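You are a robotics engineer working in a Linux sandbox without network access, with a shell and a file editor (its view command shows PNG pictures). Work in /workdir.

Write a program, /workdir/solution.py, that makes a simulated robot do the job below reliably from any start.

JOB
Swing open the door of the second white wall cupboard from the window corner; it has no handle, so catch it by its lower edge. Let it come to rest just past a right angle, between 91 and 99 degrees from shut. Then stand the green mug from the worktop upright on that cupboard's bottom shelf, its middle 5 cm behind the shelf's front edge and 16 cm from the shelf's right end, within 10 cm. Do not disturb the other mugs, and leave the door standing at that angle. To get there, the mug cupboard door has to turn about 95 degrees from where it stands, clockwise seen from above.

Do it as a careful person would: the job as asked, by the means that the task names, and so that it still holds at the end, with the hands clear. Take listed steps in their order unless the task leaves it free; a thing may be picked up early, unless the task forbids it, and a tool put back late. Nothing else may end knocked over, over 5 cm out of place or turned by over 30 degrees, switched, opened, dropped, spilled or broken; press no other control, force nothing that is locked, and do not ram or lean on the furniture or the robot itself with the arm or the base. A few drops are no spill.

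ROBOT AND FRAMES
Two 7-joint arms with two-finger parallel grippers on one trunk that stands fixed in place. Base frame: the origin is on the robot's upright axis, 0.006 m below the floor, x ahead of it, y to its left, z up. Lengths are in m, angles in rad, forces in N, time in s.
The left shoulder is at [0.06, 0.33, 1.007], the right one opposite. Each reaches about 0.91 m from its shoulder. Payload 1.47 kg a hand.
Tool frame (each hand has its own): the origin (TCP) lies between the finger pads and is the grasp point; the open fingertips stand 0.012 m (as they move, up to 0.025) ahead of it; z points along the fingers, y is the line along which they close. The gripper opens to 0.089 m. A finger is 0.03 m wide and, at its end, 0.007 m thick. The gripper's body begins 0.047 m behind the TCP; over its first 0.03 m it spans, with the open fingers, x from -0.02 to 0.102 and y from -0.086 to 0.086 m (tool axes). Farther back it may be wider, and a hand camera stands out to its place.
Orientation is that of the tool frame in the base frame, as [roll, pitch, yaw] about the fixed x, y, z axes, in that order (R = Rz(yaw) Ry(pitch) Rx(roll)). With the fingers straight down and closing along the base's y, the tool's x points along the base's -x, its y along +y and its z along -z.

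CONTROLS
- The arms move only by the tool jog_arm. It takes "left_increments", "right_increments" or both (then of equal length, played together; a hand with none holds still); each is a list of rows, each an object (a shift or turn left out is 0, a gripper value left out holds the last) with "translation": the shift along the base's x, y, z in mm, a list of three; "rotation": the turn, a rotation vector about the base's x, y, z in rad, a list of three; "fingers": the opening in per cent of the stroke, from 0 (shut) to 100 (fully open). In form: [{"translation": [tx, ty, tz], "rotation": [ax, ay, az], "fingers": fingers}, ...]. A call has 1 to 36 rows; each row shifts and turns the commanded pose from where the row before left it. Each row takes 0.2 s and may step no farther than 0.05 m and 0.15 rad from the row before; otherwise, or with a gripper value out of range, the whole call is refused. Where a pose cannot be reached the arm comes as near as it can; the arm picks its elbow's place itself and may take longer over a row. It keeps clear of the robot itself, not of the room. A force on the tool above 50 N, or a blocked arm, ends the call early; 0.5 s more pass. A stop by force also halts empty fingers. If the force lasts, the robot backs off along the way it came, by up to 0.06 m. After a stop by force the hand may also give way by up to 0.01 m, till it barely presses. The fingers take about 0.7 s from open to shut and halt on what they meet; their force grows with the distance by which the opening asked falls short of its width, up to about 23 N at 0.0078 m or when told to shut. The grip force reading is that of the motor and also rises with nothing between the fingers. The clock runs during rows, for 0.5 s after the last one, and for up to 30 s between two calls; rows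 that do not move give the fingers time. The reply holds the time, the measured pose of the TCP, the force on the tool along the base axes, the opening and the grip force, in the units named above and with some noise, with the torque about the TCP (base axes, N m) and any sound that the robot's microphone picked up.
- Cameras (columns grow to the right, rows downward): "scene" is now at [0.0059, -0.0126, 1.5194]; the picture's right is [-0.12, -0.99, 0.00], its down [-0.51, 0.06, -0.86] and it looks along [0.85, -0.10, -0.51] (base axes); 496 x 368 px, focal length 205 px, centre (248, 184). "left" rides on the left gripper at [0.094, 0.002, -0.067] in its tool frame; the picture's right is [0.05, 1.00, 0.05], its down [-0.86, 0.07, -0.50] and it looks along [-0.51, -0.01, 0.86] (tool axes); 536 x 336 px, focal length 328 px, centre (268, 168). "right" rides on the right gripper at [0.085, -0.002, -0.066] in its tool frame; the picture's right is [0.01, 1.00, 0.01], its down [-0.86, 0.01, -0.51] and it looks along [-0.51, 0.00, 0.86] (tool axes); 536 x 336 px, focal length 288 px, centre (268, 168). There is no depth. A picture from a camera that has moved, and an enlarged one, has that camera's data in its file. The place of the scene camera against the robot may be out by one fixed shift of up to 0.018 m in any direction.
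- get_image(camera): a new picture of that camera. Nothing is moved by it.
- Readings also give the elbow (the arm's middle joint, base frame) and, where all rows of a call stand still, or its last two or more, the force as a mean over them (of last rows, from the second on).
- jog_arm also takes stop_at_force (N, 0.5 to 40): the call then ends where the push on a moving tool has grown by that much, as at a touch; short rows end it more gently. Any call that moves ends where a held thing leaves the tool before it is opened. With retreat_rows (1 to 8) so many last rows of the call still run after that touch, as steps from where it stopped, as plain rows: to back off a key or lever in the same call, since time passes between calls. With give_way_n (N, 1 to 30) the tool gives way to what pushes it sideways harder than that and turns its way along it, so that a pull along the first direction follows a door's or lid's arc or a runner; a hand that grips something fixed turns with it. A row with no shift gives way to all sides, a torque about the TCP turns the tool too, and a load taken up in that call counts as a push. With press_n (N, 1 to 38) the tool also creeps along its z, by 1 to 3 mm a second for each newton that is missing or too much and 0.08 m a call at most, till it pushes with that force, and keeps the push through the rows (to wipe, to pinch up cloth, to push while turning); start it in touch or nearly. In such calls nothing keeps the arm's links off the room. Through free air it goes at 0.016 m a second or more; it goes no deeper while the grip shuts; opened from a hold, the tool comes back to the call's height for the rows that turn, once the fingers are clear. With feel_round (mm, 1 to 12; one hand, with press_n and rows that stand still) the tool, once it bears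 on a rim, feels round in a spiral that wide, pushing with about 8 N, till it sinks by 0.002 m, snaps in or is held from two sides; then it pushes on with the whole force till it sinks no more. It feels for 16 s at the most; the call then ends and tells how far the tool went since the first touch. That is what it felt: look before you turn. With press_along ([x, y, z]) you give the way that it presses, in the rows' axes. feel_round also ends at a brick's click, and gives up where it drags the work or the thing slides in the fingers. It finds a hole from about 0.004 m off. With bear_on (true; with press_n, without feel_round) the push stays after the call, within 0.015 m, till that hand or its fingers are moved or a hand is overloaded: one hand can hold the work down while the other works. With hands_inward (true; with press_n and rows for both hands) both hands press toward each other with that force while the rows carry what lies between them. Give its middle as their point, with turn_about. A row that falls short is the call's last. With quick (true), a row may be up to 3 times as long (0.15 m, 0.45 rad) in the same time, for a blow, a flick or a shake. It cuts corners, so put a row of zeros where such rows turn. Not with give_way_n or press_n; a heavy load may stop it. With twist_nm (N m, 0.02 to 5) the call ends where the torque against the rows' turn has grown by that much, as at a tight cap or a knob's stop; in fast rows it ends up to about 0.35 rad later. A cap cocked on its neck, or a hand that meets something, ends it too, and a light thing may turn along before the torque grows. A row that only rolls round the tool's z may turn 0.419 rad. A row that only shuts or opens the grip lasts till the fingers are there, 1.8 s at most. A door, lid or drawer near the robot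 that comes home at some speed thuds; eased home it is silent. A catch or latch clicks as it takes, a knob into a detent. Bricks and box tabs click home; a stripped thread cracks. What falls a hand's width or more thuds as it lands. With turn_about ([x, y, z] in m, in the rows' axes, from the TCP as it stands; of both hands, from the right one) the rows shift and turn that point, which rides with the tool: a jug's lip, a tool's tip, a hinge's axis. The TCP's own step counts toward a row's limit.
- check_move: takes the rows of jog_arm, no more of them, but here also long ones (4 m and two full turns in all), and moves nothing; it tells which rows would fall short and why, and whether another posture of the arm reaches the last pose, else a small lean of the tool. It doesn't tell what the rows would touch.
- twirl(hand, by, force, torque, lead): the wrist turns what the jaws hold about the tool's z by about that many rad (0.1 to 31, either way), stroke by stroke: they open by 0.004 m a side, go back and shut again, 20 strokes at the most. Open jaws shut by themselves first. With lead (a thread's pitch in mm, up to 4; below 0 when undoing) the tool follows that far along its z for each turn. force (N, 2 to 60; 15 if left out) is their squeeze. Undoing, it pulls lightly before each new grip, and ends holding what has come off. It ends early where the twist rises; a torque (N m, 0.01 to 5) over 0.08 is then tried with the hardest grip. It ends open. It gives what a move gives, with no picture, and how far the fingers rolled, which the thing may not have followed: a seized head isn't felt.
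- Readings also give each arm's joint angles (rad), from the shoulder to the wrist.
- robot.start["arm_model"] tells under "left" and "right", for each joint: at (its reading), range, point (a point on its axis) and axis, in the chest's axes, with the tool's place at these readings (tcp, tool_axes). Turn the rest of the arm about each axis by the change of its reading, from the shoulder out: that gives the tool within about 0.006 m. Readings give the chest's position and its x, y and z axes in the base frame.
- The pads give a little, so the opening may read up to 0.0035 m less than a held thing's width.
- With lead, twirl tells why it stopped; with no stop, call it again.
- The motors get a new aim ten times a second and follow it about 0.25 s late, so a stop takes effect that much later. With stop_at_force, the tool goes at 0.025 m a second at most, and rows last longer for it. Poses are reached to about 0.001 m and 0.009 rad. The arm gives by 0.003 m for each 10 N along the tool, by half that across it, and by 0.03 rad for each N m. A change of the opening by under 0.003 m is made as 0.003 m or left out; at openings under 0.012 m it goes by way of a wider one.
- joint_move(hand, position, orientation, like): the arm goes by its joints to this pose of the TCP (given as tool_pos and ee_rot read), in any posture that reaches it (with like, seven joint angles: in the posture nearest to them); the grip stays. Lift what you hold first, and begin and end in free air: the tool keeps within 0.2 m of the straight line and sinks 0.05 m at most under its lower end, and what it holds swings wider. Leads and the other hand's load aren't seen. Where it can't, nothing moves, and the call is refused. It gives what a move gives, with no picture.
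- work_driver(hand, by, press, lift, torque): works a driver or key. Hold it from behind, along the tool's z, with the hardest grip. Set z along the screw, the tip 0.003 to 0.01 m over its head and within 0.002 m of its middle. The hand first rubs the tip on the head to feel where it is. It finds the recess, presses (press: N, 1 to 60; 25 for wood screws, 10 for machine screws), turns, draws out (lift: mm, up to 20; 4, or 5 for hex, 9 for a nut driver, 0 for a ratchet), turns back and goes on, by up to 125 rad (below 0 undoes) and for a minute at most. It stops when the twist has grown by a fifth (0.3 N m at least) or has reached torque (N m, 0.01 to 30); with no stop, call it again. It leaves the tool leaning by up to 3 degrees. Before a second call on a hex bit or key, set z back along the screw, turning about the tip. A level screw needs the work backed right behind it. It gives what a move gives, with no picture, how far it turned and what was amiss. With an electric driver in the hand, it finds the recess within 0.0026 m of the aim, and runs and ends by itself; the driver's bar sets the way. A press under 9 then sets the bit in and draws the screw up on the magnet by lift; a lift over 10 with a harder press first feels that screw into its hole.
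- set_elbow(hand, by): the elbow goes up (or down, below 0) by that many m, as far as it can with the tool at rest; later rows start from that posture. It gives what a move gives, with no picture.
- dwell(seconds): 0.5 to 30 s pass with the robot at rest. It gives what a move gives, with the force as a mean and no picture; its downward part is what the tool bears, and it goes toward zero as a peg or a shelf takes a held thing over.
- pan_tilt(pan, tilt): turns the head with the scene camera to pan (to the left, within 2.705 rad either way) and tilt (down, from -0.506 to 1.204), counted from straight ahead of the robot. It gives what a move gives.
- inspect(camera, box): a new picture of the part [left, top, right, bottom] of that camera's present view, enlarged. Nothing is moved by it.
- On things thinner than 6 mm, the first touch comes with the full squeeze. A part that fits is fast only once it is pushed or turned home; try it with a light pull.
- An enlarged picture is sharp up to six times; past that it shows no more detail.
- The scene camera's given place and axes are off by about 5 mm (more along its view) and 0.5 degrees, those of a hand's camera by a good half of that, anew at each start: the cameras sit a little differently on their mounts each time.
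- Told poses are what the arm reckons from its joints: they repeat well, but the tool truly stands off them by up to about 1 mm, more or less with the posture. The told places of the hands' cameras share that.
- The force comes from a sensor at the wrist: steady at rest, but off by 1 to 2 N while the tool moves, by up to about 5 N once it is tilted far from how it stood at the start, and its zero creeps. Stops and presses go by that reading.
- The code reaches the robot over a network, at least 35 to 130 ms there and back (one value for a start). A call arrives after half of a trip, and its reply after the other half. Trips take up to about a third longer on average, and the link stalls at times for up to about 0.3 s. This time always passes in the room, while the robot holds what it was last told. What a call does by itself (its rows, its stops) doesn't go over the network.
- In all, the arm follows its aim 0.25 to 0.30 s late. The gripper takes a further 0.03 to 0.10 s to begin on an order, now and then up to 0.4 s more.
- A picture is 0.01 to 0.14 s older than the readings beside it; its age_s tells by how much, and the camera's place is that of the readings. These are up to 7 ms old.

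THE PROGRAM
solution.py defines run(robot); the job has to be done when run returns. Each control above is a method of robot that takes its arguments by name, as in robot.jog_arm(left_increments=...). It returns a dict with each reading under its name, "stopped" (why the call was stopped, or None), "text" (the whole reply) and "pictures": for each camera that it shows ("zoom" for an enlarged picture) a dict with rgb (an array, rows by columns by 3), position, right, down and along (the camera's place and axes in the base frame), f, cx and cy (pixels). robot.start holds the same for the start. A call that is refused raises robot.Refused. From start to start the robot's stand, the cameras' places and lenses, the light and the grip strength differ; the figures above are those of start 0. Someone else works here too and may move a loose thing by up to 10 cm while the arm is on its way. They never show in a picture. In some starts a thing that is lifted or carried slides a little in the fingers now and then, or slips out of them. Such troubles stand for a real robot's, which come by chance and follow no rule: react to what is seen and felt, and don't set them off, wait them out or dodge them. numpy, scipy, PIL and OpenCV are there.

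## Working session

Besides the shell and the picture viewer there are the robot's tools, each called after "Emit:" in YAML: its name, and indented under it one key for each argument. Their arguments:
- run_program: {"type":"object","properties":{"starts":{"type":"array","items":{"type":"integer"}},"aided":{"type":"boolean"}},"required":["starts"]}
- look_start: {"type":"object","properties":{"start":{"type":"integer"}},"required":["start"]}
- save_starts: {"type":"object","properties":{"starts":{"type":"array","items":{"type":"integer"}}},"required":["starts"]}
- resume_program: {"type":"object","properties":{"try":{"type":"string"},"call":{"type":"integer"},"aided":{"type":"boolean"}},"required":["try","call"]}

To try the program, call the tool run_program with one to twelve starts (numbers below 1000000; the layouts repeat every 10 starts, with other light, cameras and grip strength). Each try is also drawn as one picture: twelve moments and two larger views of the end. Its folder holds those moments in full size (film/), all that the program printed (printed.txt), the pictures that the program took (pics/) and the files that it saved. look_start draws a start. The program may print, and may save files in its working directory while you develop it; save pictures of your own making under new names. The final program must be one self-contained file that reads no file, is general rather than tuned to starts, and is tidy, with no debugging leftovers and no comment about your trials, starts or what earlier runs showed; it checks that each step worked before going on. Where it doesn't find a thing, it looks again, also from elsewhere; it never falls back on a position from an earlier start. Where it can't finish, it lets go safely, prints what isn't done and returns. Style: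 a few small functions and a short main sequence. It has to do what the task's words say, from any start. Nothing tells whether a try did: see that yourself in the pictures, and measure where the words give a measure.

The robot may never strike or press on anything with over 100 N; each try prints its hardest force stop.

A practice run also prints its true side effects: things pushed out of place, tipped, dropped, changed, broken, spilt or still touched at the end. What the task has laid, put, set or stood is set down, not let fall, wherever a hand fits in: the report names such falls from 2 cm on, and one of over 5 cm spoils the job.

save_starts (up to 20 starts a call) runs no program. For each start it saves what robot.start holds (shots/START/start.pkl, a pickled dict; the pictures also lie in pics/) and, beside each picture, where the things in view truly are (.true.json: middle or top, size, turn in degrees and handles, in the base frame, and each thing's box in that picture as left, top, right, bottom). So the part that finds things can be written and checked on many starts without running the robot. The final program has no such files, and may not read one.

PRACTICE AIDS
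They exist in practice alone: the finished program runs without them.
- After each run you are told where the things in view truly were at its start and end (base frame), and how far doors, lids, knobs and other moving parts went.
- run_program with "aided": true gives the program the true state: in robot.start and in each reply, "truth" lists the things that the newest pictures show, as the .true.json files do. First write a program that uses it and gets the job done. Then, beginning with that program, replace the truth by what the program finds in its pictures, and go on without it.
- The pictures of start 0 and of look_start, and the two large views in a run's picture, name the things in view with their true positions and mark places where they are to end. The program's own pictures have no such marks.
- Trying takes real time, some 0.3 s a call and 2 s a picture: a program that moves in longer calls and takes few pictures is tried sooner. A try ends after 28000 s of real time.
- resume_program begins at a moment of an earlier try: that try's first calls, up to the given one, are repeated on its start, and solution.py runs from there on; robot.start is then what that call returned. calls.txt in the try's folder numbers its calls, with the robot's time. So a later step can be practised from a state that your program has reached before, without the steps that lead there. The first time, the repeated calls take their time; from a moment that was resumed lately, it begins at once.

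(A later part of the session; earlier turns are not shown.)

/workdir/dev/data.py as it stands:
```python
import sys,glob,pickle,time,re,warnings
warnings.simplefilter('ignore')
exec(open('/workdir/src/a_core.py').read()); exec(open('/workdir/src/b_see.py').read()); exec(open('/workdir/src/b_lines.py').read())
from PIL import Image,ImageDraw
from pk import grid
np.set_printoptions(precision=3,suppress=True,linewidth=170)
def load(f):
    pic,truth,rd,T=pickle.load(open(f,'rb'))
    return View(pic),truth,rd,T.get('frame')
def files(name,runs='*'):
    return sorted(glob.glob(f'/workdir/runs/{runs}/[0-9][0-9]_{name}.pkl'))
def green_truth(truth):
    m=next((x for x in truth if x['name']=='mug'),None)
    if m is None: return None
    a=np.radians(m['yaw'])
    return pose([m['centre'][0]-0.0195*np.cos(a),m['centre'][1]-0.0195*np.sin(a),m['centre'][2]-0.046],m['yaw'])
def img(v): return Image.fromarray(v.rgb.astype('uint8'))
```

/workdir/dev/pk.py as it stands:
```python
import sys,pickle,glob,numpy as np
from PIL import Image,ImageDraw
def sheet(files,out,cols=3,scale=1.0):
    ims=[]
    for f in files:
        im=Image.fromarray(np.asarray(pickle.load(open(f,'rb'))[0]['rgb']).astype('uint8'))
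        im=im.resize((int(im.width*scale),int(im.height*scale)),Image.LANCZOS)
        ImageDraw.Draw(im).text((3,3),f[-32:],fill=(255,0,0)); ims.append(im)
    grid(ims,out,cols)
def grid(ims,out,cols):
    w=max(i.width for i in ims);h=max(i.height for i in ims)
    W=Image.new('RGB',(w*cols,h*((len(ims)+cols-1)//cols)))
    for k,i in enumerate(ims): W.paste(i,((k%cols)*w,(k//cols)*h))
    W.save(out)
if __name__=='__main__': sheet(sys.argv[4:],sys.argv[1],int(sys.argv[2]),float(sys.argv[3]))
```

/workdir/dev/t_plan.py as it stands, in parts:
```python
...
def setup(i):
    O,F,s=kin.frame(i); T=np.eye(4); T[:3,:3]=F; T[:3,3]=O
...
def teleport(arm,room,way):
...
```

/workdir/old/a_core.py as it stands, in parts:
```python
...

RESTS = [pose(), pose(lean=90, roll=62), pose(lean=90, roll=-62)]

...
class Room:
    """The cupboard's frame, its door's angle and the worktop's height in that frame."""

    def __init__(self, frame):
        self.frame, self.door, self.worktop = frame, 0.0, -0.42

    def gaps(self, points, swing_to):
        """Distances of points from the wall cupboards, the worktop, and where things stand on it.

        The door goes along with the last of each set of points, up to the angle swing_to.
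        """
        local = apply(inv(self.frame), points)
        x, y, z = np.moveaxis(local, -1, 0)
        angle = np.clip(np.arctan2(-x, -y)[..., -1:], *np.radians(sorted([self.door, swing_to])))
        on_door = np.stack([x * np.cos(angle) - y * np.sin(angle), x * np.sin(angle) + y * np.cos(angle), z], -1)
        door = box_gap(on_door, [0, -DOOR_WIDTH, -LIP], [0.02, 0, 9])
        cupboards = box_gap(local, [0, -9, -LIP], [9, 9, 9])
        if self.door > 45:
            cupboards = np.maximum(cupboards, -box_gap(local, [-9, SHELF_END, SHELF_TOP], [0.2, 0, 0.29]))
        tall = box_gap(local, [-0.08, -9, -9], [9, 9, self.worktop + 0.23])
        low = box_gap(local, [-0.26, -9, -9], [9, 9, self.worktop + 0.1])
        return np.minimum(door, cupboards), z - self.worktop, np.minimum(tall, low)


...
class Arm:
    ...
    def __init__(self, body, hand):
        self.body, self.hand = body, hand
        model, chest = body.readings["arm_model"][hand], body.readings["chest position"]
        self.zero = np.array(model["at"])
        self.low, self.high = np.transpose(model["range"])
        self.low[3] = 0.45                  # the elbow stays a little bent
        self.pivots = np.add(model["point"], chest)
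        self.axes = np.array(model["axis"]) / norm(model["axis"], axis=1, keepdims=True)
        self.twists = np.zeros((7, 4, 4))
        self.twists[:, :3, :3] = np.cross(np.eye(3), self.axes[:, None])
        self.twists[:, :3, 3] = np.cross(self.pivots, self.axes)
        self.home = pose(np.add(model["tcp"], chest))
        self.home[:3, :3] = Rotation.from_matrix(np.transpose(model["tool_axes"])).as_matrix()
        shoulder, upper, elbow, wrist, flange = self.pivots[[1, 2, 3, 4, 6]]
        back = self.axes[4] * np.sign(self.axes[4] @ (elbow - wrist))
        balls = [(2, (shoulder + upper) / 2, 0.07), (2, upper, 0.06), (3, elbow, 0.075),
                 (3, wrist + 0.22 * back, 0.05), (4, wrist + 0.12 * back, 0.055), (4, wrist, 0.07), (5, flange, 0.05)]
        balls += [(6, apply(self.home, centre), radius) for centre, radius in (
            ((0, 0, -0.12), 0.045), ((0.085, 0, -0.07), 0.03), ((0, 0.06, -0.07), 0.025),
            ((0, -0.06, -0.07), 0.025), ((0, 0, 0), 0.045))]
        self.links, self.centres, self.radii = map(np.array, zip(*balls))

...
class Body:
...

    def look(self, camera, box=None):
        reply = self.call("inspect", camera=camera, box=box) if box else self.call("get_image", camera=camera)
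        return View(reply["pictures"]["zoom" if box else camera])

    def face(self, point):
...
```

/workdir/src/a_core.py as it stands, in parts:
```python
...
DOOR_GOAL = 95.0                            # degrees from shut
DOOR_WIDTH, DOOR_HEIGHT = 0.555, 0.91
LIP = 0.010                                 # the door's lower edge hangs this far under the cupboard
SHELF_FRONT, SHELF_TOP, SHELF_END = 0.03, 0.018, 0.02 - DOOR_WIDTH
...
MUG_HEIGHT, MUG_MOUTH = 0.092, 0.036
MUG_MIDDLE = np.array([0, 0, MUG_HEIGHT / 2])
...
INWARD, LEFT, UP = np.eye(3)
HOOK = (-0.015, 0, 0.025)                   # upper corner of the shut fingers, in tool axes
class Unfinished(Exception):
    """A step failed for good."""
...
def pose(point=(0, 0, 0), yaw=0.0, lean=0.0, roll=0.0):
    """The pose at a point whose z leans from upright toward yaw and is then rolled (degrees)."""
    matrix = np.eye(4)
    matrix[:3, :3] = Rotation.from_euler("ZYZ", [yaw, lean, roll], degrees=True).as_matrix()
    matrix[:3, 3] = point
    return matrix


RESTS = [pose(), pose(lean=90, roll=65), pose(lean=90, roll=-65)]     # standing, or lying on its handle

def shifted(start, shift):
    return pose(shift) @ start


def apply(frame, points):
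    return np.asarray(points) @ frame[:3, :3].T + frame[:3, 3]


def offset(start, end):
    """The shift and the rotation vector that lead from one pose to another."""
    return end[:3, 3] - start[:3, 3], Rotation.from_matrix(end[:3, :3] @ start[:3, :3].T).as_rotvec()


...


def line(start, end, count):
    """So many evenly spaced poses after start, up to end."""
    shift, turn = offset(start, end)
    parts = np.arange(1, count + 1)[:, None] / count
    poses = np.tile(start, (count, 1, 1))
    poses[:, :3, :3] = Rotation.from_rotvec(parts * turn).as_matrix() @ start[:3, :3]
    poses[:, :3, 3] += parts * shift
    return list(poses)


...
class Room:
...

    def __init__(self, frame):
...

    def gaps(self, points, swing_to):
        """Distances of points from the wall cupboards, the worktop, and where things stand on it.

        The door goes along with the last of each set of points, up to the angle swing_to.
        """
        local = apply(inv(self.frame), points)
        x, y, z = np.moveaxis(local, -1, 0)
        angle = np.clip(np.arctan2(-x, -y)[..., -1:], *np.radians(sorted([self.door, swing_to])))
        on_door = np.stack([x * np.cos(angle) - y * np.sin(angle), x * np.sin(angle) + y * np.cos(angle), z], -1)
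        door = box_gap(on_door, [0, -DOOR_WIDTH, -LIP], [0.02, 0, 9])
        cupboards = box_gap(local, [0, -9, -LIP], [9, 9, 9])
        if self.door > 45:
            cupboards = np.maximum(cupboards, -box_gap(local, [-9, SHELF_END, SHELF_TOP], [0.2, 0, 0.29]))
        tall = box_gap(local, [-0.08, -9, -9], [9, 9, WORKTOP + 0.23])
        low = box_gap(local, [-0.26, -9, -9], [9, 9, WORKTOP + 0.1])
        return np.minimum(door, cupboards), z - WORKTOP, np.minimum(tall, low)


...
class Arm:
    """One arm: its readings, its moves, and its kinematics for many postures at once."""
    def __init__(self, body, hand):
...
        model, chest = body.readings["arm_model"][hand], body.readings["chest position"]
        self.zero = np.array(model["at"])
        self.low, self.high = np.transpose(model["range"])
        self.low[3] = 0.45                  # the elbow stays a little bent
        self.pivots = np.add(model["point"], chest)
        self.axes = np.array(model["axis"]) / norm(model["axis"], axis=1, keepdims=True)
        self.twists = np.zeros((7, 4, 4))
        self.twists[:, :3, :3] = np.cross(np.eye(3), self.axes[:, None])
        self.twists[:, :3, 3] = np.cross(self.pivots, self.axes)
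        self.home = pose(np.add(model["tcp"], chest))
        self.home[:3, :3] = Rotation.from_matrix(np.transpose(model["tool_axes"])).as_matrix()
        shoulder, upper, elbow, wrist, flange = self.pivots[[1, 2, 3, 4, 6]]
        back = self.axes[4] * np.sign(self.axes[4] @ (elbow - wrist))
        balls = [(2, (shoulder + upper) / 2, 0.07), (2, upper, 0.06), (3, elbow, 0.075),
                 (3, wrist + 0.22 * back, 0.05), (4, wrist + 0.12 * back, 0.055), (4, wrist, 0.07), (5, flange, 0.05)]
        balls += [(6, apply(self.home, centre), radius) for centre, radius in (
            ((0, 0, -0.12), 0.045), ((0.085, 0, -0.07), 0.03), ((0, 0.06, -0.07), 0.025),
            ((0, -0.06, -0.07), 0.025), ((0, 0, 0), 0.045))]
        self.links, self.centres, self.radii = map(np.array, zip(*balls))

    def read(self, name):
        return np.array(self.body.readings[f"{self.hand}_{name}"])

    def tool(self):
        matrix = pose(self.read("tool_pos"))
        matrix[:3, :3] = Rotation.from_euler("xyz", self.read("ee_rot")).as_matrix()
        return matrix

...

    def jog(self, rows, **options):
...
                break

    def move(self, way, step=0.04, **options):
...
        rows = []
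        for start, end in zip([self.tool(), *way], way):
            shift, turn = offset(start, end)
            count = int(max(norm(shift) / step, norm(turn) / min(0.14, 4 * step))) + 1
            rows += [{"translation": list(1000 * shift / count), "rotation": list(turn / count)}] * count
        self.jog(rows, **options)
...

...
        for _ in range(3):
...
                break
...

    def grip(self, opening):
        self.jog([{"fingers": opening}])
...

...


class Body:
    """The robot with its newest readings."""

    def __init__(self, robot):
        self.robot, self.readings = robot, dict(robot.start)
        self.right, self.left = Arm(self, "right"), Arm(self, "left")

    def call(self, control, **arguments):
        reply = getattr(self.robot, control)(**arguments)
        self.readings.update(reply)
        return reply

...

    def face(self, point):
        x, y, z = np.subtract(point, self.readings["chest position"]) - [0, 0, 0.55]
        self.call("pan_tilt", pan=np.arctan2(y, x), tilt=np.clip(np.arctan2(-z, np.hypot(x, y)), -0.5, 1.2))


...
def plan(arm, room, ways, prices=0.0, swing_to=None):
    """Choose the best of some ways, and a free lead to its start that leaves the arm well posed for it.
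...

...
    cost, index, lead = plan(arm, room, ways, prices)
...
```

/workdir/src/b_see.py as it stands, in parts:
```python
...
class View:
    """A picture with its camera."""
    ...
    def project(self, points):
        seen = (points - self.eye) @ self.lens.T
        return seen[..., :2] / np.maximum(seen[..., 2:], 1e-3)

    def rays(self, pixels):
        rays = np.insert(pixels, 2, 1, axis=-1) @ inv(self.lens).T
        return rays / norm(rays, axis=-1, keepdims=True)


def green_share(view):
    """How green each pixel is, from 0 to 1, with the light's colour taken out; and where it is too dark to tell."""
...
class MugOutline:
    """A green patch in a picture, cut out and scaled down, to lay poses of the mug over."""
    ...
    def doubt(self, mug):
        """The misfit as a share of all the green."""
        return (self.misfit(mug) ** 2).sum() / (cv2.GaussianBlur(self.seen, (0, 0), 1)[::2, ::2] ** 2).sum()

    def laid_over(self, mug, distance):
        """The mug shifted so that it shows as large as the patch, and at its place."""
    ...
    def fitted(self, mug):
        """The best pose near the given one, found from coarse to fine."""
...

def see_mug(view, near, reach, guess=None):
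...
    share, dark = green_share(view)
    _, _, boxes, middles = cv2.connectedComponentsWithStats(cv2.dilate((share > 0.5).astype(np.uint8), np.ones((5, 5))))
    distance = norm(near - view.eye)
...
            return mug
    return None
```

```bash
cd /workdir && mkdir -p old && cp src/*.py old/ && cat dev/t_plan.py | head -60 && python - <<'E'
p='/workdir/src/a_core.py'; s=open(p).read()
s=s.replace("""SHELF_FRONT, SHELF_TOP, SHELF_END = 0.03, 0.018, 0.02 - DOOR_WIDTH
""","""SHELF_FRONT, SHELF_TOP, SHELF_END = 0.03, 0.018, 0.02 - DOOR_WIDTH
WORKTOP = -0.425
MUG_GOAL = np.array([SHELF_FRONT + 0.048, SHELF_END + 0.157, SHELF_TOP])
""")
s=s.replace("pose(lean=90, roll=62), pose(lean=90, roll=-62)]","pose(lean=90, roll=65), pose(lean=90, roll=-65)]     # standing, or lying on its handle")
s=s.replace('''"""The cupboard's frame, its door's angle and the worktop's height in that frame."""''','''"""The cupboard's frame and its door's angle."""''')
s=s.replace("self.frame, self.door, self.worktop = frame, 0.0, -0.42","self.frame, self.door = frame, 0.0")
s=s.replace("self.worktop","WORKTOP")
s=s.replace("""def line(start""",'''def apart(start, end, distance, turn=np.pi):
    """Whether two poses differ by more than a distance or a turn."""
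    return any(norm(offset(start, end), axis=1) > (distance, turn))


def line(start''')
old=s[s.index("    def jog(self"):s.index("class Body")]
new='''    def jog(self, rows, **options):
        """Play rows of any number, up to a stop."""
        for first in range(0, len(rows), 36):
            if self.body.call("jog_arm", **{f"{self.hand}_increments": rows[first:first + 36]}, **options)["stopped"]:
                break

    def move(self, way, step=0.04, **options):
        """Go through the poses of a way; tells whether the last one was reached."""
        rows = []
        for start, end in zip([self.tool(), *way], way):
            shift, turn = offset(start, end)
            count = int(max(norm(shift) / step, norm(turn) / min(0.14, 4 * step))) + 1
            rows += [{"translation": list(1000 * shift / count), "rotation": list(turn / count)}] * count
        self.jog(rows, **options)
        return not apart(self.tool(), way[-1], 0.008, 0.05)

    def touch(self, goal, beyond):
        """Creep to the goal and beyond, up to a touch; tells whether it came that near the goal."""
        for _ in range(3):
            self.move([shifted(goal, beyond)], 0.002, stop_at_force=4)
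            if not apart(self.tool(), goal, norm(beyond)):
                break
        return bool(self.body.readings["stopped"]) and not apart(self.tool(), goal, norm(beyond))

    def grip(self, opening):
        self.jog([{"fingers": opening}])
        self.shut = opening == 0

    def holds_mug(self):
        return self.shut and 0.065 < self.read("width") < 0.085


'''
s=s.replace(old,new)
s=s.replace("""        self.body, self.hand = body, hand
""","""        self.body, self.hand, self.shut = body, hand, False
        self.rest = self.tool()
""")
s=s.replace('''    def look(self, camera, box=None):
        reply = self.call("inspect", camera=camera, box=box) if box else self.call("get_image", camera=camera)
        return View(reply["pictures"]["zoom" if box else camera])
''','''    def look(self, camera):
        return View(self.call("get_image", camera=camera)["pictures"][camera])
''')
s+='''

def travel(arm, room, ways, prices=0.0):
    """Go to the start of the best of some ways; gives its index, or None where the arm does not get there."""
    cost, index, lead = plan(arm, room, ways, prices)
    return index if cost < 100 and arm.move(lead) else None
'''
open(p,'w').write(s)

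p='/workdir/src/b_see.py'; s=open(p).read()
s=s[:s.index("def see_mug")]+'''def see_mug(view, near, reach, guess=None):
    """The green mug's pose if it shows within reach of a point, else None. A guess is preferred where it fits."""
    share, dark = green_share(view)
    _, _, boxes, middles = cv2.connectedComponentsWithStats(cv2.dilate((share > 0.5).astype(np.uint8), np.ones((5, 5))))
    distance = norm(near - view.eye)
    patches = [box for box, ray in zip(boxes[1:], view.rays(middles[1:]))
               if norm(np.cross(ray, near - view.eye)) < reach and box[4] > 0.05 * (MUG_HEIGHT * view.focal / distance) ** 2]
    for box in sorted(patches, key=lambda box: -box[4])[:3]:
        outline = MugOutline(view, share, dark, box)
        starts = (outline.laid_over(pose(yaw=yaw) @ rest, distance) for yaw, rest in product(range(0, 360, 15), RESTS))
        mugs = [outline.fitted(start) for start in sorted(starts, key=outline.doubt)[:6]]
        doubts = [outline.doubt(mug) for mug in mugs]
        for start in [] if guess is None else [guess, outline.laid_over(guess, distance)]:
            mugs.append(outline.fitted(start))
            doubts.append(outline.doubt(mugs[-1]) / 2)
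        mug = mugs[np.argmin(doubts)]
        if outline.doubt(mug) < 0.25 and norm(apply(mug, MUG_MIDDLE) - near) < reach:
            return mug
    return None
'''
open(p,'w').write(s)
E
cat > src/b_lines.py <<'E'


def contrast(view, frames, start, end, seam=False):
    """How well a line of each frame shows, up to 1: as a dark seam, or as an edge that is brighter on its right."""
    pixels = view.project(np.linspace(start, end, 40) @ frames[..., :3, :3].swapaxes(-1, -2) + frames[..., None, :3, 3])
    along = np.gradient(pixels, axis=-2)
    aside = along[..., ::-1] * [-1, 1] / norm(along, axis=-1, keepdims=True) * (3 if seam else 1)
    left, middle, right = (map_coordinates(view.light, (pixels + side * aside).T[::-1], order=1, cval=np.nan).T
                           for side in (-1, 0, 1))
    rise = np.nan_to_num(np.minimum(left, right) - middle if seam else right - left)
    return (rise / (abs(rise) + (0.03 if seam else 0.1))).mean(-1)


def clearest(view, frames, start, end, seam=False):
    """The frame in which a line shows best, and how well."""
    frames = frames.reshape(-1, 4, 4)
    scores = contrast(view, frames, start, end, seam)
    return frames[scores.argmax()], scores.max()


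def turns(*span):
    return np.array([[pose(yaw=angle)] for angle in np.arange(*span)])


def shifts(direction, *span):
    return np.array([pose(length * direction) for length in np.arange(*span)])


def see_cupboard(view):
    """The cupboard's frame from the row's top edge, its end at the corner and the door's two seams, or None."""
    heading, edge = np.degrees(np.arctan2(view.lens[2, 1], view.lens[2, 0])), (2 * LEFT, -0.5 * LEFT)
    top, _ = clearest(view, pose(view.eye, heading) @ turns(-70, 30) @ pose(INWARD) @ shifts(UP, 0.5, 1.5, 0.005), *edge)
    top, _ = clearest(view, top @ turns(-2, 2, 0.1) @ shifts(UP, -0.03, 0.03, 0.001), *edge)
    seams = top @ shifts(LEFT, -1, 2, 0.002)
    peaks, _ = find_peaks(contrast(view, seams, -0.03 * UP, -0.8 * UP, seam=True), height=0.25, distance=30)
    for free, hinge in pairwise(seams[peaks]):
        top = shifted(hinge, (hinge[:3, 3] - view.eye) * (DOOR_WIDTH / norm(hinge - free) - 1))
        first_door, past_corner = (contrast(view, top, (left + 0.3) * LEFT, left * LEFT) for left in (0.1, 0.65))
        if first_door > 0.45 > past_corner and view.project(apply(top, LEFT))[0] > 0:
            return shifted(top, -DOOR_HEIGHT * UP)
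    return None


def see_corner(view, frame):
    """The cupboard's frame at its known height, bettered by a close look up at the door's lower corner."""
    corner = pose((0.004, -DOOR_WIDTH, -LIP))
    places = frame @ corner @ turns(-3, 3, 0.1) @ shifts(INWARD, -0.04, 0.04, 0.0005)
    place, edge = clearest(view, places, -0.05 * LEFT, 0.2 * LEFT)
    place, seam = clearest(view, place @ shifts(LEFT, -0.04, 0.04, 0.0005), 0.02 * UP, 0.1 * UP, seam=True)
    return place @ inv(corner) if min(edge, seam) > 0.5 else frame


def see_door(view, frame):
    """The door's angle from the run of its top edge, 0 where its seam shows it shut, or None."""
    tops = frame @ turns(-110, -10, 0.25) @ shifts(UP, DOOR_HEIGHT - 0.04, DOOR_HEIGHT + 0.04, 0.002)
    scores = abs(contrast(view, tops, (0.02, -0.02, 0), (0.02, 0.03 - DOOR_WIDTH, 0))).max(1)
    if scores.max() > 0.46:
        return 110 - 0.25 * scores.argmax()
    seams = frame @ shifts(LEFT, -DOOR_WIDTH - 0.03, -DOOR_WIDTH + 0.03, 0.002)
    return 0.0 if clearest(view, seams, 0.3 * UP, 0.85 * UP, seam=True)[1] > 0.75 else None
E
cat > src/c_job.py <<'E'


# ---------------------------------------------------------------- the door

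def find_cupboard(body):
    """Turn the head to and fro until the cupboard shows."""
    pan = body.readings["head pan, tilt"][0]
    for turn in (0, -0.15, 0.15, -0.35, 0.35, -0.7, 0.7, -1.1, 1.1, -1.5, 1.5):
        body.call("pan_tilt", pan=np.clip(pan + turn, -2.7, 2.7), tilt=-0.15)
        frame = see_cupboard(body.look("scene"))
        if frame is not None:
            return Room(frame)
    raise Unfinished("the cupboard is not in sight")


def find_door(body, room):
    """The door's angle, as the head sees it."""
    for spot in ((-0.25, -0.1, 0.55), (-0.1, -0.3, 0.7), (-0.4, 0, 0.7)):
        body.face(apply(room.frame, spot))
        angle = see_door(body.look("scene"), room.frame)
        if angle is not None:
            return angle
    raise Unfinished("the door's angle cannot be made out")


def hooked(room, angle, radius, yaw, depth, height=0.0):
    """The hand's pose with the tip of its shut fingers so deep behind the door's face at this angle."""
    return room.frame @ pose(apply(pose(yaw=-angle), [depth, -radius, height]), yaw, 60) @ inv(pose(HOOK))


def swing_way(room, end, radius, first_yaw, last_yaw):
    """From free air under the lower edge, up beside it, along the door's arc, and down away from it."""
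    side, first_radius = np.sign(end - room.door), DOOR_WIDTH - 0.075
    first = [hooked(room, room.door, first_radius, first_yaw, *spot)
             for spot in ((0.055 * side, -0.09), (-0.04, -0.05), (0.055 * side, -0.05), (0.055 * side, 0))]
    if room.door == 0:
        first[0] = room.frame @ pose((-0.11, -DOOR_WIDTH - 0.045, -0.06), 60, 75)     # looks up at the door's corner
    else:
        first[1] = first[0]
    arc = [hooked(room, room.door + part * (end - room.door), first_radius + early * (radius - first_radius),
                  first_yaw + early * (last_yaw - first_yaw), 0.012 * side)
           for part, early in zip(np.linspace(0, 1, 11), np.minimum(1, np.linspace(0, 1.6, 11)))]
    return first + arc + [hooked(room, end, radius, last_yaw, 0.05 * side, height) for height in (-0.02, -0.1)]


def plan_swing(arm, room):
    """The best swing of this arm toward the goal, which it need not reach."""
    x, y, _ = apply(inv(room.frame), arm.pivots[0])
    bearing, shut = np.degrees(np.arctan2(0.03 - y, -0.42 - x)), room.door == 0
    ends = [end for end in (DOOR_GOAL, DOOR_GOAL - 1.5, 80, 65) if end == DOOR_GOAL or end > room.door + 20]
    choices = [(end, DOOR_WIDTH - inset, 60 if shut else bearing + turn, bearing + turn)
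               for end, inset, turn in product(ends, (0.075, 0.13, 0.19) if shut else (0.075,), (-20, 0, 20, 35))]
    cost, index, lead = plan(arm, room, [swing_way(room, *choice) for choice in choices],
                             [2 * (DOOR_GOAL - choice[0]) for choice in choices], DOOR_GOAL)
    return cost, arm, lead, choices[index]


def feel_cupboard(arm, room, way):
    """Look at the shut door's corner and touch the underside behind it, to place the cupboard exactly."""
    view = arm.body.look(arm.hand)
    if not (arm.move(way[1:3], 0.02, stop_at_force=10) and arm.touch(way[3], 0.035 * UP)):
        arm.move(way[2::-1], 0.02)
        raise Unfinished("the cupboard's underside is not where it was seen")
    room.frame = see_corner(view, shifted(room.frame, (arm.tool()[2, 3] - way[3][2, 3] - 0.002) * UP))


def swing(body, room):
    """Hook the door's lower edge and lead it toward the goal, as far as the better arm gets."""
    cost, arm, lead, choice = min((plan_swing(arm, room) for arm in (body.right, body.left)), key=lambda found: found[0])
    arm.grip(0)
    if cost > 100 or not arm.move(lead):
        raise Unfinished("no hand gets under the door")
    if room.door == 0:
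        feel_cupboard(arm, room, swing_way(room, *choice))
    else:
        arm.move(swing_way(room, *choice)[1:3], 0.02)
    way = swing_way(room, *choice)
    if arm.move(way[3:5], 0.01) and arm.move(way[5:-3], 0.015) and arm.move(way[-3:-2], 0.004):
        arm.move(way[-2:], 0.02)
    else:
        arm.move([shifted(arm.tool(), -0.06 * UP)], 0.01)


def park(arm, room):
    """Bring the hand back to where it rested at first."""
    if apart(arm.tool(), arm.rest, 0.05):
        travel(arm, room, [[arm.rest]])


def open_door(body, room):
    """Swing the door until it is seen to stand at its goal."""
    for swings in range(5):
        if abs(room.door - DOOR_GOAL) < 3.2:
            return park(body.left, room)
        if swings < 4:
            park(body.right, room)
            park(body.left, room)
            swing(body, room)
            room.door = find_door(body, room)
    raise Unfinished(f"the door stands at {room.door:.0f} degrees")


# ---------------------------------------------------------------- the mug

def find_mug(arm, room):
    """Look down on the worktop from one place after another until the mug shows."""
    for place in ((-0.12, -0.5), (-0.15, -0.8), (-0.2, -0.25), (-0.05, -0.6)):
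        spot = room.frame @ pose((*place, WORKTOP) + MUG_MIDDLE)
        lookouts = [[spot @ pose(yaw=yaw, lean=lean, roll=180) @ pose((0.11, 0, -0.27))]
                    for yaw, lean in product((-50, -25, 0, 25, 50), (110, 125))]
        if travel(arm, room, lookouts) is not None:
            mug = see_mug(arm.body.look(arm.hand), spot[:3, 3], 0.3)
            if mug is not None:
                return mug
    raise Unfinished("the green mug is not in sight on the worktop")


def watch(arm, mug, reach):
    """The mug's pose as the hand's camera sees it now, or None where it is not within reach of the given one."""
    return see_mug(arm.body.look(arm.hand), apply(mug, MUG_MIDDLE), reach, mug)


def approach_way(mug, hold):
    """From a look over the mug, down to just before it, and round it."""
    return [shifted(mug @ hold @ pose((0, 0, -0.1)), 0.05 * UP), mug @ hold @ pose((0, 0, -0.065)), mug @ hold]


def carry_places(room, mug, hold, yaw, aside):
    """The mug's poses: up, round the cupboard's lower edge and in over the shelf, with the hand heading at yaw."""
    x, _, _ = apply(inv(room.frame), mug[:3, 3])
    lifted = shifted(mug, 0.05 * UP)
    clear = shifted(mug, room.frame[:3, :3] @ [min(0, -0.12 - x), 0, 0.2])
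    inside = room.frame @ pose(MUG_GOAL + [0, -aside, 0.03], yaw - np.degrees(np.arctan2(hold[1, 2], hold[0, 2])))
    before = shifted(inside, room.frame[:3, :3] @ [-0.2, -0.09 * np.tan(np.radians(yaw)), 0])
    return np.array([lifted, *line(lifted, clear, 2), *line(clear, before, 5), *line(before, inside, 3)])


def grips(room, mug):
    """The side grips from opposite the handle that this pose of the mug allows, each with its entry and its way."""
    for turn, tilt, yaw, aside in product((-55, -40, -20, 0, 20, 40, 55), (5, 13, 22), (0, 15, 28), (0, 0.04)):
        hold = pose((0, 0, MUG_HEIGHT - 0.027), turn, 90 + tilt, 180) @ pose((0, 0, -0.002))
        if abs((mug @ hold)[2, 1]) < 0.35:
            yield hold, (yaw, aside), [*approach_way(mug, hold), *carry_places(room, mug, hold, yaw, aside) @ hold]


def close_in(arm, mug, hold):
    """Bring the fingers round the mug, looking before each step; gives its last pose and whether they are there."""
    passed = [arm.tool()]
    for step, slack in enumerate((0.025, 0.007, 0.01)):
        reached = step == 0 or arm.move([approach_way(mug, hold)[step]], 0.01, stop_at_force=5)
        expected, mug = mug, watch(arm, mug, 0.15)
        if not reached or mug is None or apart(mug, expected, slack, 0.3):
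            arm.move(passed[::-1], 0.02)
            return mug, False
        passed.append(arm.tool())
    return mug, True


def take_mug(arm, room):
    """Grip the mug on the worktop, following it if it is moved; gives the places to carry it through, and the hold."""
    mug = None
    arm.grip(100)
    for _ in range(10):
        mug = find_mug(arm, room) if mug is None else mug
        holds, entries, ways = zip(*grips(room, mug))
        index = travel(arm, room, ways, [50 * aside for _, aside in entries])
        if index is None:
            raise Unfinished("the green mug is out of reach")
        mug, between_fingers = close_in(arm, mug, holds[index])
        if between_fingers:
            arm.grip(0)
            if arm.holds_mug():
                return carry_places(room, mug, holds[index], *entries[index]), holds[index]
            let_go(arm)
            mug = None
    raise Unfinished("the green mug cannot be gripped")


def let_go(arm):
    arm.grip(100)
    arm.move([arm.tool() @ pose((0, 0, -0.14))], 0.02)


def carry(arm, places, hold):
    """Carry the mug onto the shelf and let it go there; where that fails, put it back or get clear of it."""
    if arm.move(places[:-3] @ hold, 0.02) and arm.holds_mug():
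        mug = watch(arm, arm.tool() @ inv(hold), 0.03)
        if mug is not None and not apart(mug, places[-4], 0.025, 0.2):
            hold = inv(mug) @ arm.tool()
            entered = arm.move(places[-4:] @ hold, 0.015, stop_at_force=8) and arm.holds_mug()
            if entered and arm.touch(shifted(places[-1], -0.03 * UP) @ hold, -0.015 * UP) or not arm.holds_mug():
                return let_go(arm)
    if arm.holds_mug():
        nearest = norm(places @ hold - arm.tool(), axis=(1, 2)).argmin()
        arm.move(places[nearest::-1] @ hold, 0.02)
    if arm.holds_mug():
        arm.touch(shifted(places[0], -0.05 * UP) @ hold, -0.025 * UP)
        return let_go(arm)
    arm.move([shifted(arm.tool(), 0.06 * UP)], 0.02)


def shelve_mug(arm, room):
    """Take the mug to the shelf until it is seen to stand there."""
    for _ in range(6):
        places, hold = take_mug(arm, room)
        carry(arm, places, hold)
        goal = shifted(places[-1], -0.03 * UP)
        mug = watch(arm, goal, 0.08)
        if mug is not None and mug[2, 2] > 0.98 and abs(mug[2, 3] - goal[2, 3]) < 0.02:
            return
    raise Unfinished("the green mug does not stand on the shelf")


def run(robot):
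    body = Body(robot)
    left_to_do = "the door and the mug"
    try:
        room = find_cupboard(body)
        open_door(body, room)
        left_to_do = "the mug"
        shelve_mug(body.right, room)
        left_to_do = "the door"
        room.door = find_door(body, room)
        open_door(body, room)
        print(f"Done: the mug stands on the shelf and the door at {room.door:.0f} degrees.")
    except (Unfinished, robot.Refused) as reason:
        print(f"Not done: {left_to_do}; {reason}.")
E
rm src/d_steps.py
cat > src/z_log.py <<'E'


# ---- development logging (not part of the final program)
import pickle, time, traceback
np.set_printoptions(precision=3, suppress=True, linewidth=170)
LOG = open('log.txt', 'w'); STATE = {'n': 0, 'body': None, 'room': None}
def log(*a): print('%6.1f' % (STATE['body'].readings.get('time', 0) if STATE['body'] else 0), *a, file=LOG, flush=True)
def loc(m):
    if m is None or STATE['room'] is None: return m
    L = inv(STATE['room'].frame) @ m
    return '%s x%s z%s' % (L[:3, 3], L[:3, 0].round(2), L[:3, 2].round(2))
_call = Body.call
def call(self, control, **a):
    STATE['body'] = self
    r = _call(self, control, **a)
    if r['stopped']: log('STOP', r['stopped'][:110], self.right.read('wrist_force'))
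    if control == 'get_image':
        STATE['n'] += 1
        pickle.dump((r['pictures'][a['camera']], r.get('truth'), {k: v for k, v in self.readings.items() if k not in ('pictures', 'truth')}, {'frame': STATE['room'] and STATE['room'].frame}), open('%02d_%s.pkl' % (STATE['n'], a['camera']), 'wb'))
    return r
Body.call = call
def wrap(name, show):
    f = globals()[name]
    def g(*a, **k):
        r = f(*a, **k); log(name, show(r, *a)); return r
    globals()[name] = g
def fr(F): return None if F is None else (F[:3, 3], round(float(np.degrees(np.arctan2(F[1, 0], F[0, 0]))), 2))
def setroom(r, *a): STATE['room'] = r; return ''
wrap('see_cupboard', lambda r, *a: fr(r)); wrap('find_cupboard', setroom)
wrap('see_corner', lambda r, v, f: (fr(f), fr(r))); wrap('see_door', lambda r, *a: r)
wrap('see_mug', lambda r, *a: ('pic %d' % STATE['n'], loc(r)))
wrap('plan', lambda r, arm, *a: (arm.hand, round(float(r[0]), 1), int(r[1])))
wrap('plan_swing', lambda r, *a: np.round(r[3], 2))
wrap('take_mug', lambda r, arm, room: ('hold', r[1][:3, 2].round(2), 'width', float(arm.read('width')), 'in', loc(r[0][-1] @ r[1])))
wrap('close_in', lambda r, *a: r[1]); wrap('carry', lambda r, arm, *a: loc(arm.tool()))
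_touch = Arm.touch
def touch(self, goal, beyond):
    r = _touch(self, goal, beyond); log('touch', r, offset(goal, self.tool())[0]); return r
Arm.touch = touch
_move = Arm.move
def move(self, way, *a, **k):
    r = _move(self, way, *a, **k)
    if not r and not self.body.readings['stopped']: log('SHORT', offset(way[-1], self.tool()), self.read('joint angles'))
    return r
Arm.move = move
E
cat > mk.sh <<'E'
#!/bin/sh
cd /workdir/src && cat a_core.py b_see.py b_lines.py c_job.py "$@" > ../solution.py
E
chmod +x mk.sh && ./mk.sh z_log.py && cd dev && cat > t_cup.py <<'E'
from data import *
def err(T,F):
    r=inv(T)@F; return np.r_[r[:3,3]*1000, np.degrees(np.arctan2(r[1,0],r[0,0]))].round(0)
for name in sys.argv[1:]:
  print(name)
  for f in files(name):
    v,t,rd,T=load(f); F=see_cupboard(v)
    print('  ',None if F is None else err(T,F),see_door(v,T),end=';')
  print()
E
python t_cup.py high highL highR highLL highRR door
```

```text
import sys,time,pickle,json; sys.path.insert(0,'/workdir/dev')
exec(open('/workdir/src/a_core.py').read())
import kin
np.set_printoptions(precision=3,suppress=True,linewidth=170)
class View:
    def __init__(s,p): pass
class Fake:
    def __init__(s,start): s.start=start
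def setup(i):
    O,F,s=kin.frame(i); T=np.eye(4); T[:3,:3]=F; T[:3,3]=O
    b=Body(Fake(s)); r=Room(T); return b,r
def teleport(arm,room,way):
    q=arm.read('joint angles')[None]; out=[]
    for g in way:
        q,e=arm.follow(q,g[None],5); out.append((q[0],e[0]))
    T=arm.frames(q)[0,-1]@arm.home
    arm.body.readings[arm.hand+'_joint angles']=q[0]; arm.body.readings[arm.hand+'_tool_pos']=T[:3,3]
    import warnings; warnings.simplefilter('ignore')
    arm.body.readings[arm.hand+'_ee_rot']=Rotation.from_matrix(T[:3,:3]).as_euler('xyz')
    return out
def hooked(room,angle,radius,yaw,depth=0.02,z=0.0):
    return room.frame@pose(apply(pose(yaw=-angle),[depth,-radius,z]),yaw,60)@inv(pose(HOOK))
if __name__=='__main__':
  for i in range(10):
    b,r=setup(i); a=b.right; r.mug=r.frame@pose([-0.12,-0.557,-0.425])
    t=time.time()
    ways=[];keys=[]
    for end,rad,y0,y1 in product((95,85,75,65),(0.36,0.42,0.48),(50,65),(80,100,120)):
        ways.append([hooked(r,0,rad,y0,-0.05,-0.06),hooked(r,0,rad,y0,0.05,-0.04)]+[hooked(r,end*f,rad,y0+(y1-y0)*min(1,1.5*f)) for f in np.linspace(0,1,10)]); keys.append((end,rad,y0,y1))
    c,k,lead=plan(a,r,ways,[(95-k[0])*1.0 for k in keys],95)
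    print(i,round(c,2),keys[k],round(time.time()-t,1))
    teleport(a,r,lead); o=teleport(a,r,ways[k])
    print('   ',o[0][0],o[-1][0],np.array([strain(a,r,q[None],95)[0] for q,e in o]).round(2))
high
   [-10.  -7.  -3.   0.] 0.0;   [-13.  -0. -11.  -0.] 0.0;   [2. 1. 6. 1.] 0.0;   [  3. -11.  -1.   0.] 0.0;   [-10.  14.   5.  -0.] 0.0;   [-12.  -4. -11.   1.] 0.0;   [-10.  -2. -19.   0.] 0.0;   [ 3. -5. -6.  0.] 0.0;   [-9.  9. -2.  1.] 0.0;   [-11.  -1.  -0.   0.] 0.0;   [-18.  -5.   1.  -0.] 0.0;   [-1.  2. -8.  0.] 0.0;
highL
   None None;   None None;   None None;   None None;   None None;   None None;   None None;   None None;   None None;   None None;   None None;   None None;
highR
   None 0.0;   None 0.0;   None 0.0;   None 0.0;   None 0.0;   None 0.0;   None 0.0;   None 0.0;   None 0.0;   None 0.0;   None 0.0;   None 0.0;
highLL
   None None;   [-1551.  -175.  -281.    90.] None;   None None;   None None;   None None;   None None;   None None;   None None;   None None;   None None;   None None;   None None;
highRR
   None None;   None None;   None None;   None None;   None None;   None None;   None None;   None 0.0;   None None;   None None;   None None;   None None;
door
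   None 93.25;   None 93.25;   None 93.5;   None 93.5;   None 95.0;   None 95.0;   None 95.5;   None 95.5;   None 79.5;   None 94.75;   None 95.25;   None 95.75;   None 94.75;   None 94.5;   None 95.75;   None 95.75;   None 96.0;   None 93.25;   None 93.25;   None 95.25;   None 95.25;   None 94.5;   None 94.5;   None 95.0;   None 95.5;   None 95.5;   None 95.5;   None 94.75;   None 94.75;   None 95.5;   None 95.5;   None 93.0;   None 93.0;   None 95.5;   None 95.25;   None 95.0;   None 95.0;   None 95.25;   None 95.25;   [491.  86. 393.  -2.] 94.75;   None 94.75;
```

```bash
cd /workdir/dev && cat > /tmp/le.py <<'E'
import sys; sys.path.insert(0,'/workdir/dev')
from data import *
for f in files('high')+files('highLL')+files('door')[-2:]:
    v,t,rd,T=load(f); F=see_cupboard(v)
    if F is not None: print(f[14:], clearest(v,F@turns(-1,1.1,0.5)@shifts(UP,-0.04,0.03,0.002),-1.0*LEFT,0.5*LEFT)[1].round(2), clearest(v,F@shifts(UP,-0.04,0.03,0.002),-1.0*LEFT,0.5*LEFT)[1].round(2))
E
python /tmp/le.py; cat > t_plan3.py <<'E'
import sys; sys.path.insert(0,'/workdir/dev')
from t_plan import *
exec(open('/workdir/src/c_job.py').read())
rng=np.random.default_rng(int(sys.argv[1])); lying=int(sys.argv[2])
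def sim_travel(a,r,ways,prices=0.0):
    c,k,lead=plan(a,r,ways,prices); teleport(a,r,lead); return c,k
for i in range(10):
    b,r=setup(i); a=b.right
    c,a,lead,ch=plan_swing(a,r); teleport(a,r,lead); teleport(a,r,swing_way(r,*ch)); r.door=ch[0]
    spot=r.frame@pose((-0.12,-0.5,WORKTOP)+MUG_MIDDLE)
    keys=list(product((-50,-25,0,25,50),(110,125)))
    c2,k=sim_travel(a,r,[[spot@pose(yaw=y,lean=l,roll=180)@pose((0.11,0,-0.27))] for y,l in keys])
    out='%d swing %.1f %s look %.1f %s'%(i,c,np.round(ch,2),c2,keys[k]); keep=dict(b.readings)
    for n in range(4 if lying else 2):
        b.readings.update(keep)
        d=rng.normal(size=2); d*=rng.uniform(0.03,0.1)/norm(d); yaw=rng.uniform(0,360) if lying else 0; side=rng.integers(1,3)
        mug=r.frame@(pose([-0.12+d[0],-0.53+d[1],WORKTOP+0.0375],yaw)@RESTS[side]@pose(-MUG_MIDDLE) if lying else pose([-0.12+d[0],-0.557+d[1],WORKTOP]))
        holds,entries,ways=zip(*grips(r,mug)); c,k=sim_travel(a,r,ways,[50*e[1] for e in entries]); h=holds[k]
        out+='\n     %s yaw %3.0f side %d cost %6.1f turn %.0f tilt %.0f %s'%(d,yaw,side,c,np.degrees(np.arctan2(h[1,2],h[0,2])),-np.degrees(np.arcsin(h[2,2])),entries[k])
    print(out,flush=True)
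E
(OMP_NUM_THREADS=1 python t_plan3.py 1 0 > /tmp/p0.txt 2>&1 & OMP_NUM_THREADS=1 python t_plan3.py 1 1 > /tmp/p1.txt 2>&1; wait); cat /tmp/p0.txt /tmp/p1.txt
```

```text
015_start40/02_high.pkl 0.58 0.56
015_start41/02_high.pkl 0.27 0.27
015_start42/02_high.pkl 0.31 0.3
015_start43/02_high.pkl 0.58 0.56
015_start44/02_high.pkl 0.22 0.2
015_start45/02_high.pkl 0.29 0.26
015_start46/02_high.pkl 0.5 0.5
015_start47/02_high.pkl 0.22 0.22
015_start48/02_high.pkl 0.41 0.38
015_start49/02_high.pkl 0.22 0.2
015_start50/02_high.pkl 0.59 0.58
015_start55/02_high.pkl 0.3 0.26
015_start41/05_highLL.pkl 0.05 0.04
014_start32/03_door.pkl 0.18 0.17
0 swing 12.6 [ 93.5    0.48  60.   103.23] look 1.1 (50, 125)
     [0.016 0.037] yaw   0 side 2 cost   13.9 turn -20 tilt 5 (15, 0.04)
     [0.079 0.039] yaw   0 side 2 cost   18.0 turn -40 tilt 5 (28, 0)
1 swing 8.8 [ 95.     0.37  60.   102.82] look 1.2 (-25, 125)
     [0.027 0.017] yaw   0 side 2 cost    2.2 turn -55 tilt 22 (0, 0)
     [ 0.051 -0.068] yaw   0 side 2 cost    2.9 turn -40 tilt 22 (0, 0)
2 swing 8.7 [ 95.     0.48  60.   117.24] look 1.2 (0, 125)
     [-0.025  0.031] yaw   0 side 1 cost    3.9 turn -55 tilt 22 (15, 0)
     [-0.078 -0.026] yaw   0 side 1 cost    5.8 turn -55 tilt 22 (15, 0)
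3 swing 9.1 [ 95.     0.37  60.   103.75] look 1.1 (50, 125)
     [-0.021  0.096] yaw   0 side 2 cost    7.2 turn -55 tilt 13 (28, 0)
     [-0.049 -0.005] yaw   0 side 2 cost    6.8 turn -55 tilt 13 (28, 0)
4 swing 8.7 [ 95.     0.48  60.   116.51] look 1.1 (-25, 125)
     [0.027 0.027] yaw   0 side 1 cost    2.2 turn -40 tilt 22 (0, 0)
     [-0.017  0.093] yaw   0 side 2 cost    2.1 turn -40 tilt 22 (0, 0)
5 swing 10.9 [ 95.     0.37  60.   110.13] look 1.2 (0, 125)
     [ 0.049 -0.038] yaw   0 side 1 cost    9.3 turn -40 tilt 22 (15, 0)
     [ 0.006 -0.071] yaw   0 side 1 cost    6.8 turn -55 tilt 22 (0, 0.04)
6 swing 8.4 [ 95.     0.37  60.   103.92] look 1.0 (25, 125)
     [-0.005 -0.065] yaw   0 side 2 cost    4.6 turn -40 tilt 22 (28, 0)
     [ 0.006 -0.087] yaw   0 side 2 cost    4.6 turn -55 tilt 22 (28, 0)
7 swing 8.7 [ 95.     0.37  60.   103.94] look 1.1 (-25, 125)
     [0.041 0.015] yaw   0 side 2 cost    3.8 turn -40 tilt 22 (28, 0)
     [-0.045  0.078] yaw   0 side 2 cost    2.7 turn -55 tilt 22 (0, 0)
8 swing 9.1 [ 95.     0.37  60.   108.08] look 1.1 (25, 125)
     [ 0.063 -0.001] yaw   0 side 2 cost    7.7 turn -55 tilt 22 (28, 0)
     [0.016 0.079] yaw   0 side 1 cost    3.3 turn -55 tilt 22 (15, 0)
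9 swing 9.3 [ 95.     0.37  60.   105.59] look 1.1 (-25, 125)
     [-0.044  0.008] yaw   0 side 2 cost    2.9 turn -55 tilt 22 (0, 0)
     [ 0.017 -0.037] yaw   0 side 2 cost    2.6 turn -55 tilt 22 (0, 0)
0 swing 12.6 [ 93.5    0.48  60.   103.23] look 1.1 (50, 125)
     [0.016 0.037] yaw 342 side 1 cost   19.5 turn -55 tilt 5 (28, 0)
     [ 0.037 -0.045] yaw 198 side 1 cost   11.3 turn -55 tilt 5 (28, 0)
     [0.067 0.007] yaw 119 side 1 cost  239.2 turn -55 tilt 5 (28, 0)
     [-0.025  0.031] yaw 145 side 2 cost    5.0 turn 55 tilt 5 (28, 0)
1 swing 8.8 [ 95.     0.37  60.   102.82] look 1.2 (-25, 125)
     [-0.078 -0.026] yaw 101 side 1 cost    2.7 turn -55 tilt 22 (15, 0)
     [ 0.028 -0.076] yaw 195 side 1 cost    6.2 turn -55 tilt 22 (28, 0)
     [-0.087  0.044] yaw 186 side 1 cost    3.6 turn -55 tilt 22 (28, 0)
     [-0.069 -0.023] yaw 330 side 1 cost    2.9 turn -55 tilt 5 (0, 0)
2 swing 8.7 [ 95.     0.48  60.   117.24] look 1.2 (0, 125)
     [ 0.049 -0.038] yaw  22 side 1 cost   63.8 turn -55 tilt 5 (0, 0)
     [-0.042 -0.023] yaw 302 side 2 cost    6.5 turn 55 tilt 5 (0, 0)
     [-0.059  0.058] yaw  53 side 2 cost    2.0 turn 55 tilt 5 (15, 0)
     [0.041 0.015] yaw 289 side 2 cost   26.8 turn 55 tilt 5 (15, 0)
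3 swing 9.1 [ 95.     0.37  60.   103.75] look 1.1 (50, 125)
     [-0.045  0.078] yaw 310 side 2 cost    8.1 turn 55 tilt 5 (15, 0)
     [-0.03  -0.007] yaw 232 side 2 cost    5.1 turn 55 tilt 13 (28, 0)
     [-0.033 -0.037] yaw  77 side 2 cost    2.8 turn 55 tilt 5 (28, 0)
     [ 0.017 -0.037] yaw 174 side 2 cost    5.1 turn 55 tilt 13 (28, 0)
4 swing 8.7 [ 95.     0.48  60.   116.51] look 1.1 (-25, 125)
     [-0.025 -0.067] yaw   9 side 1 cost    8.7 turn -55 tilt 5 (0, 0)
     [-0.021 -0.09 ] yaw 238 side 2 cost    3.2 turn 55 tilt 22 (0, 0)
     [0.043 0.011] yaw 299 side 1 cost   11.9 turn -55 tilt 5 (15, 0)
     [ 0.041 -0.039] yaw 114 side 1 cost   12.4 turn -55 tilt 22 (15, 0)
5 swing 10.9 [ 95.     0.37  60.   110.13] look 1.2 (0, 125)
     [0.027 0.051] yaw   2 side 2 cost   32.1 turn 55 tilt 5 (28, 0)
     [ 0.032 -0.067] yaw 137 side 1 cost    6.6 turn -55 tilt 22 (15, 0)
     [-0.059  0.014] yaw 312 side 1 cost    1.9 turn -55 tilt 5 (0, 0)
     [0.033 0.06 ] yaw  71 side 2 cost    8.8 turn 55 tilt 5 (0, 0)
6 swing 8.4 [ 95.     0.37  60.   103.92] look 1.0 (25, 125)
     [-0.031  0.036] yaw  26 side 2 cost    5.1 turn 55 tilt 5 (0, 0)
     [-0.009  0.038] yaw 135 side 1 cost    3.6 turn -55 tilt 22 (28, 0)
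     [-0.052  0.034] yaw 211 side 1 cost   19.1 turn -55 tilt 5 (15, 0)
     [-0.032 -0.052] yaw 132 side 2 cost    2.7 turn 55 tilt 13 (28, 0)
7 swing 8.7 [ 95.     0.37  60.   103.94] look 1.1 (-25, 125)
     [-0.031 -0.039] yaw 113 side 2 cost    2.2 turn 55 tilt 22 (15, 0)
     [-0.046  0.07 ] yaw 285 side 1 cost    1.3 turn -55 tilt 5 (0, 0)
     [-0.019 -0.092] yaw 248 side 1 cost    2.0 turn -55 tilt 5 (0, 0)
     [-0.032 -0.031] yaw  48 side 2 cost    4.1 turn 55 tilt 5 (15, 0)
8 swing 9.1 [ 95.     0.37  60.   108.08] look 1.1 (25, 125)
     [-0.005  0.05 ] yaw 277 side 2 cost    9.3 turn 55 tilt 5 (15, 0)
     [ 0.014 -0.056] yaw 106 side 2 cost    3.3 turn 55 tilt 22 (15, 0)
     [-0.044 -0.037] yaw  83 side 1 cost    5.3 turn -55 tilt 5 (15, 0)
     [ 0.006 -0.074] yaw 250 side 2 cost    7.2 turn 55 tilt 22 (15, 0)
9 swing 9.3 [ 95.     0.37  60.   105.59] look 1.1 (-25, 125)
     [-0.02  -0.054] yaw 339 side 2 cost    9.2 turn 55 tilt 5 (0, 0)
     [0.055 0.006] yaw 231 side 1 cost    7.7 turn -55 tilt 13 (15, 0)
     [-0.036  0.054] yaw   6 side 1 cost    5.6 turn -55 tilt 5 (15, 0)
     [ 0.068 -0.047] yaw 159 side 1 cost    9.0 turn -55 tilt 22 (15, 0)
```

```bash
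cd /workdir && python - <<'E'
p='/workdir/src/b_lines.py'; s=open(p).read()
s=s.replace("""        if first_door > 0.45 > past_corner and view.project(apply(top, LEFT))[0] > 0:
            return shifted(top, -DOOR_HEIGHT * UP)
""","""        frame = shifted(top, -DOOR_HEIGHT * UP)
        _, lower_edge = clearest(view, frame @ shifts(UP, -0.04, 0.03, 0.002), -LEFT, 0.5 * LEFT)
        if first_door > 0.45 > past_corner and view.project(apply(top, LEFT))[0] > 0 and lower_edge > 0.1:
            return frame
""")
s=s.replace("from the row's top edge, its end","from the row's edges, its end")
open(p,'w').write(s)
p='/workdir/src/c_job.py'; s=open(p).read()
s=s.replace('''"""The side grips from opposite the handle that this pose of the mug allows, each with its entry and its way."""''','''"""The level grips from opposite the mug's handle, each with the places of its carry and its price."""''')
s=s.replace("yield hold, (yaw, aside), [*approach_way(mug, hold), *carry_places(room, mug, hold, yaw, aside) @ hold]","yield hold, carry_places(room, mug, hold, yaw, aside), 50 * aside")
s=s.replace("""        holds, entries, ways = zip(*grips(room, mug))
        index = travel(arm, room, ways, [50 * aside for _, aside in entries])
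""","""        holds, carries, prices = zip(*grips(room, mug))
        index = travel(arm, room, [[*approach_way(mug, hold), *places @ hold] for hold, places in zip(holds, carries)], prices)
""")
s=s.replace("return carry_places(room, mug, holds[index], *entries[index]), holds[index]","return carries[index], holds[index]")
open(p,'w').write(s)
E
./mk.sh z_log.py && python -c "import solution" && rm -f log.txt
```

```text
(no output)
```

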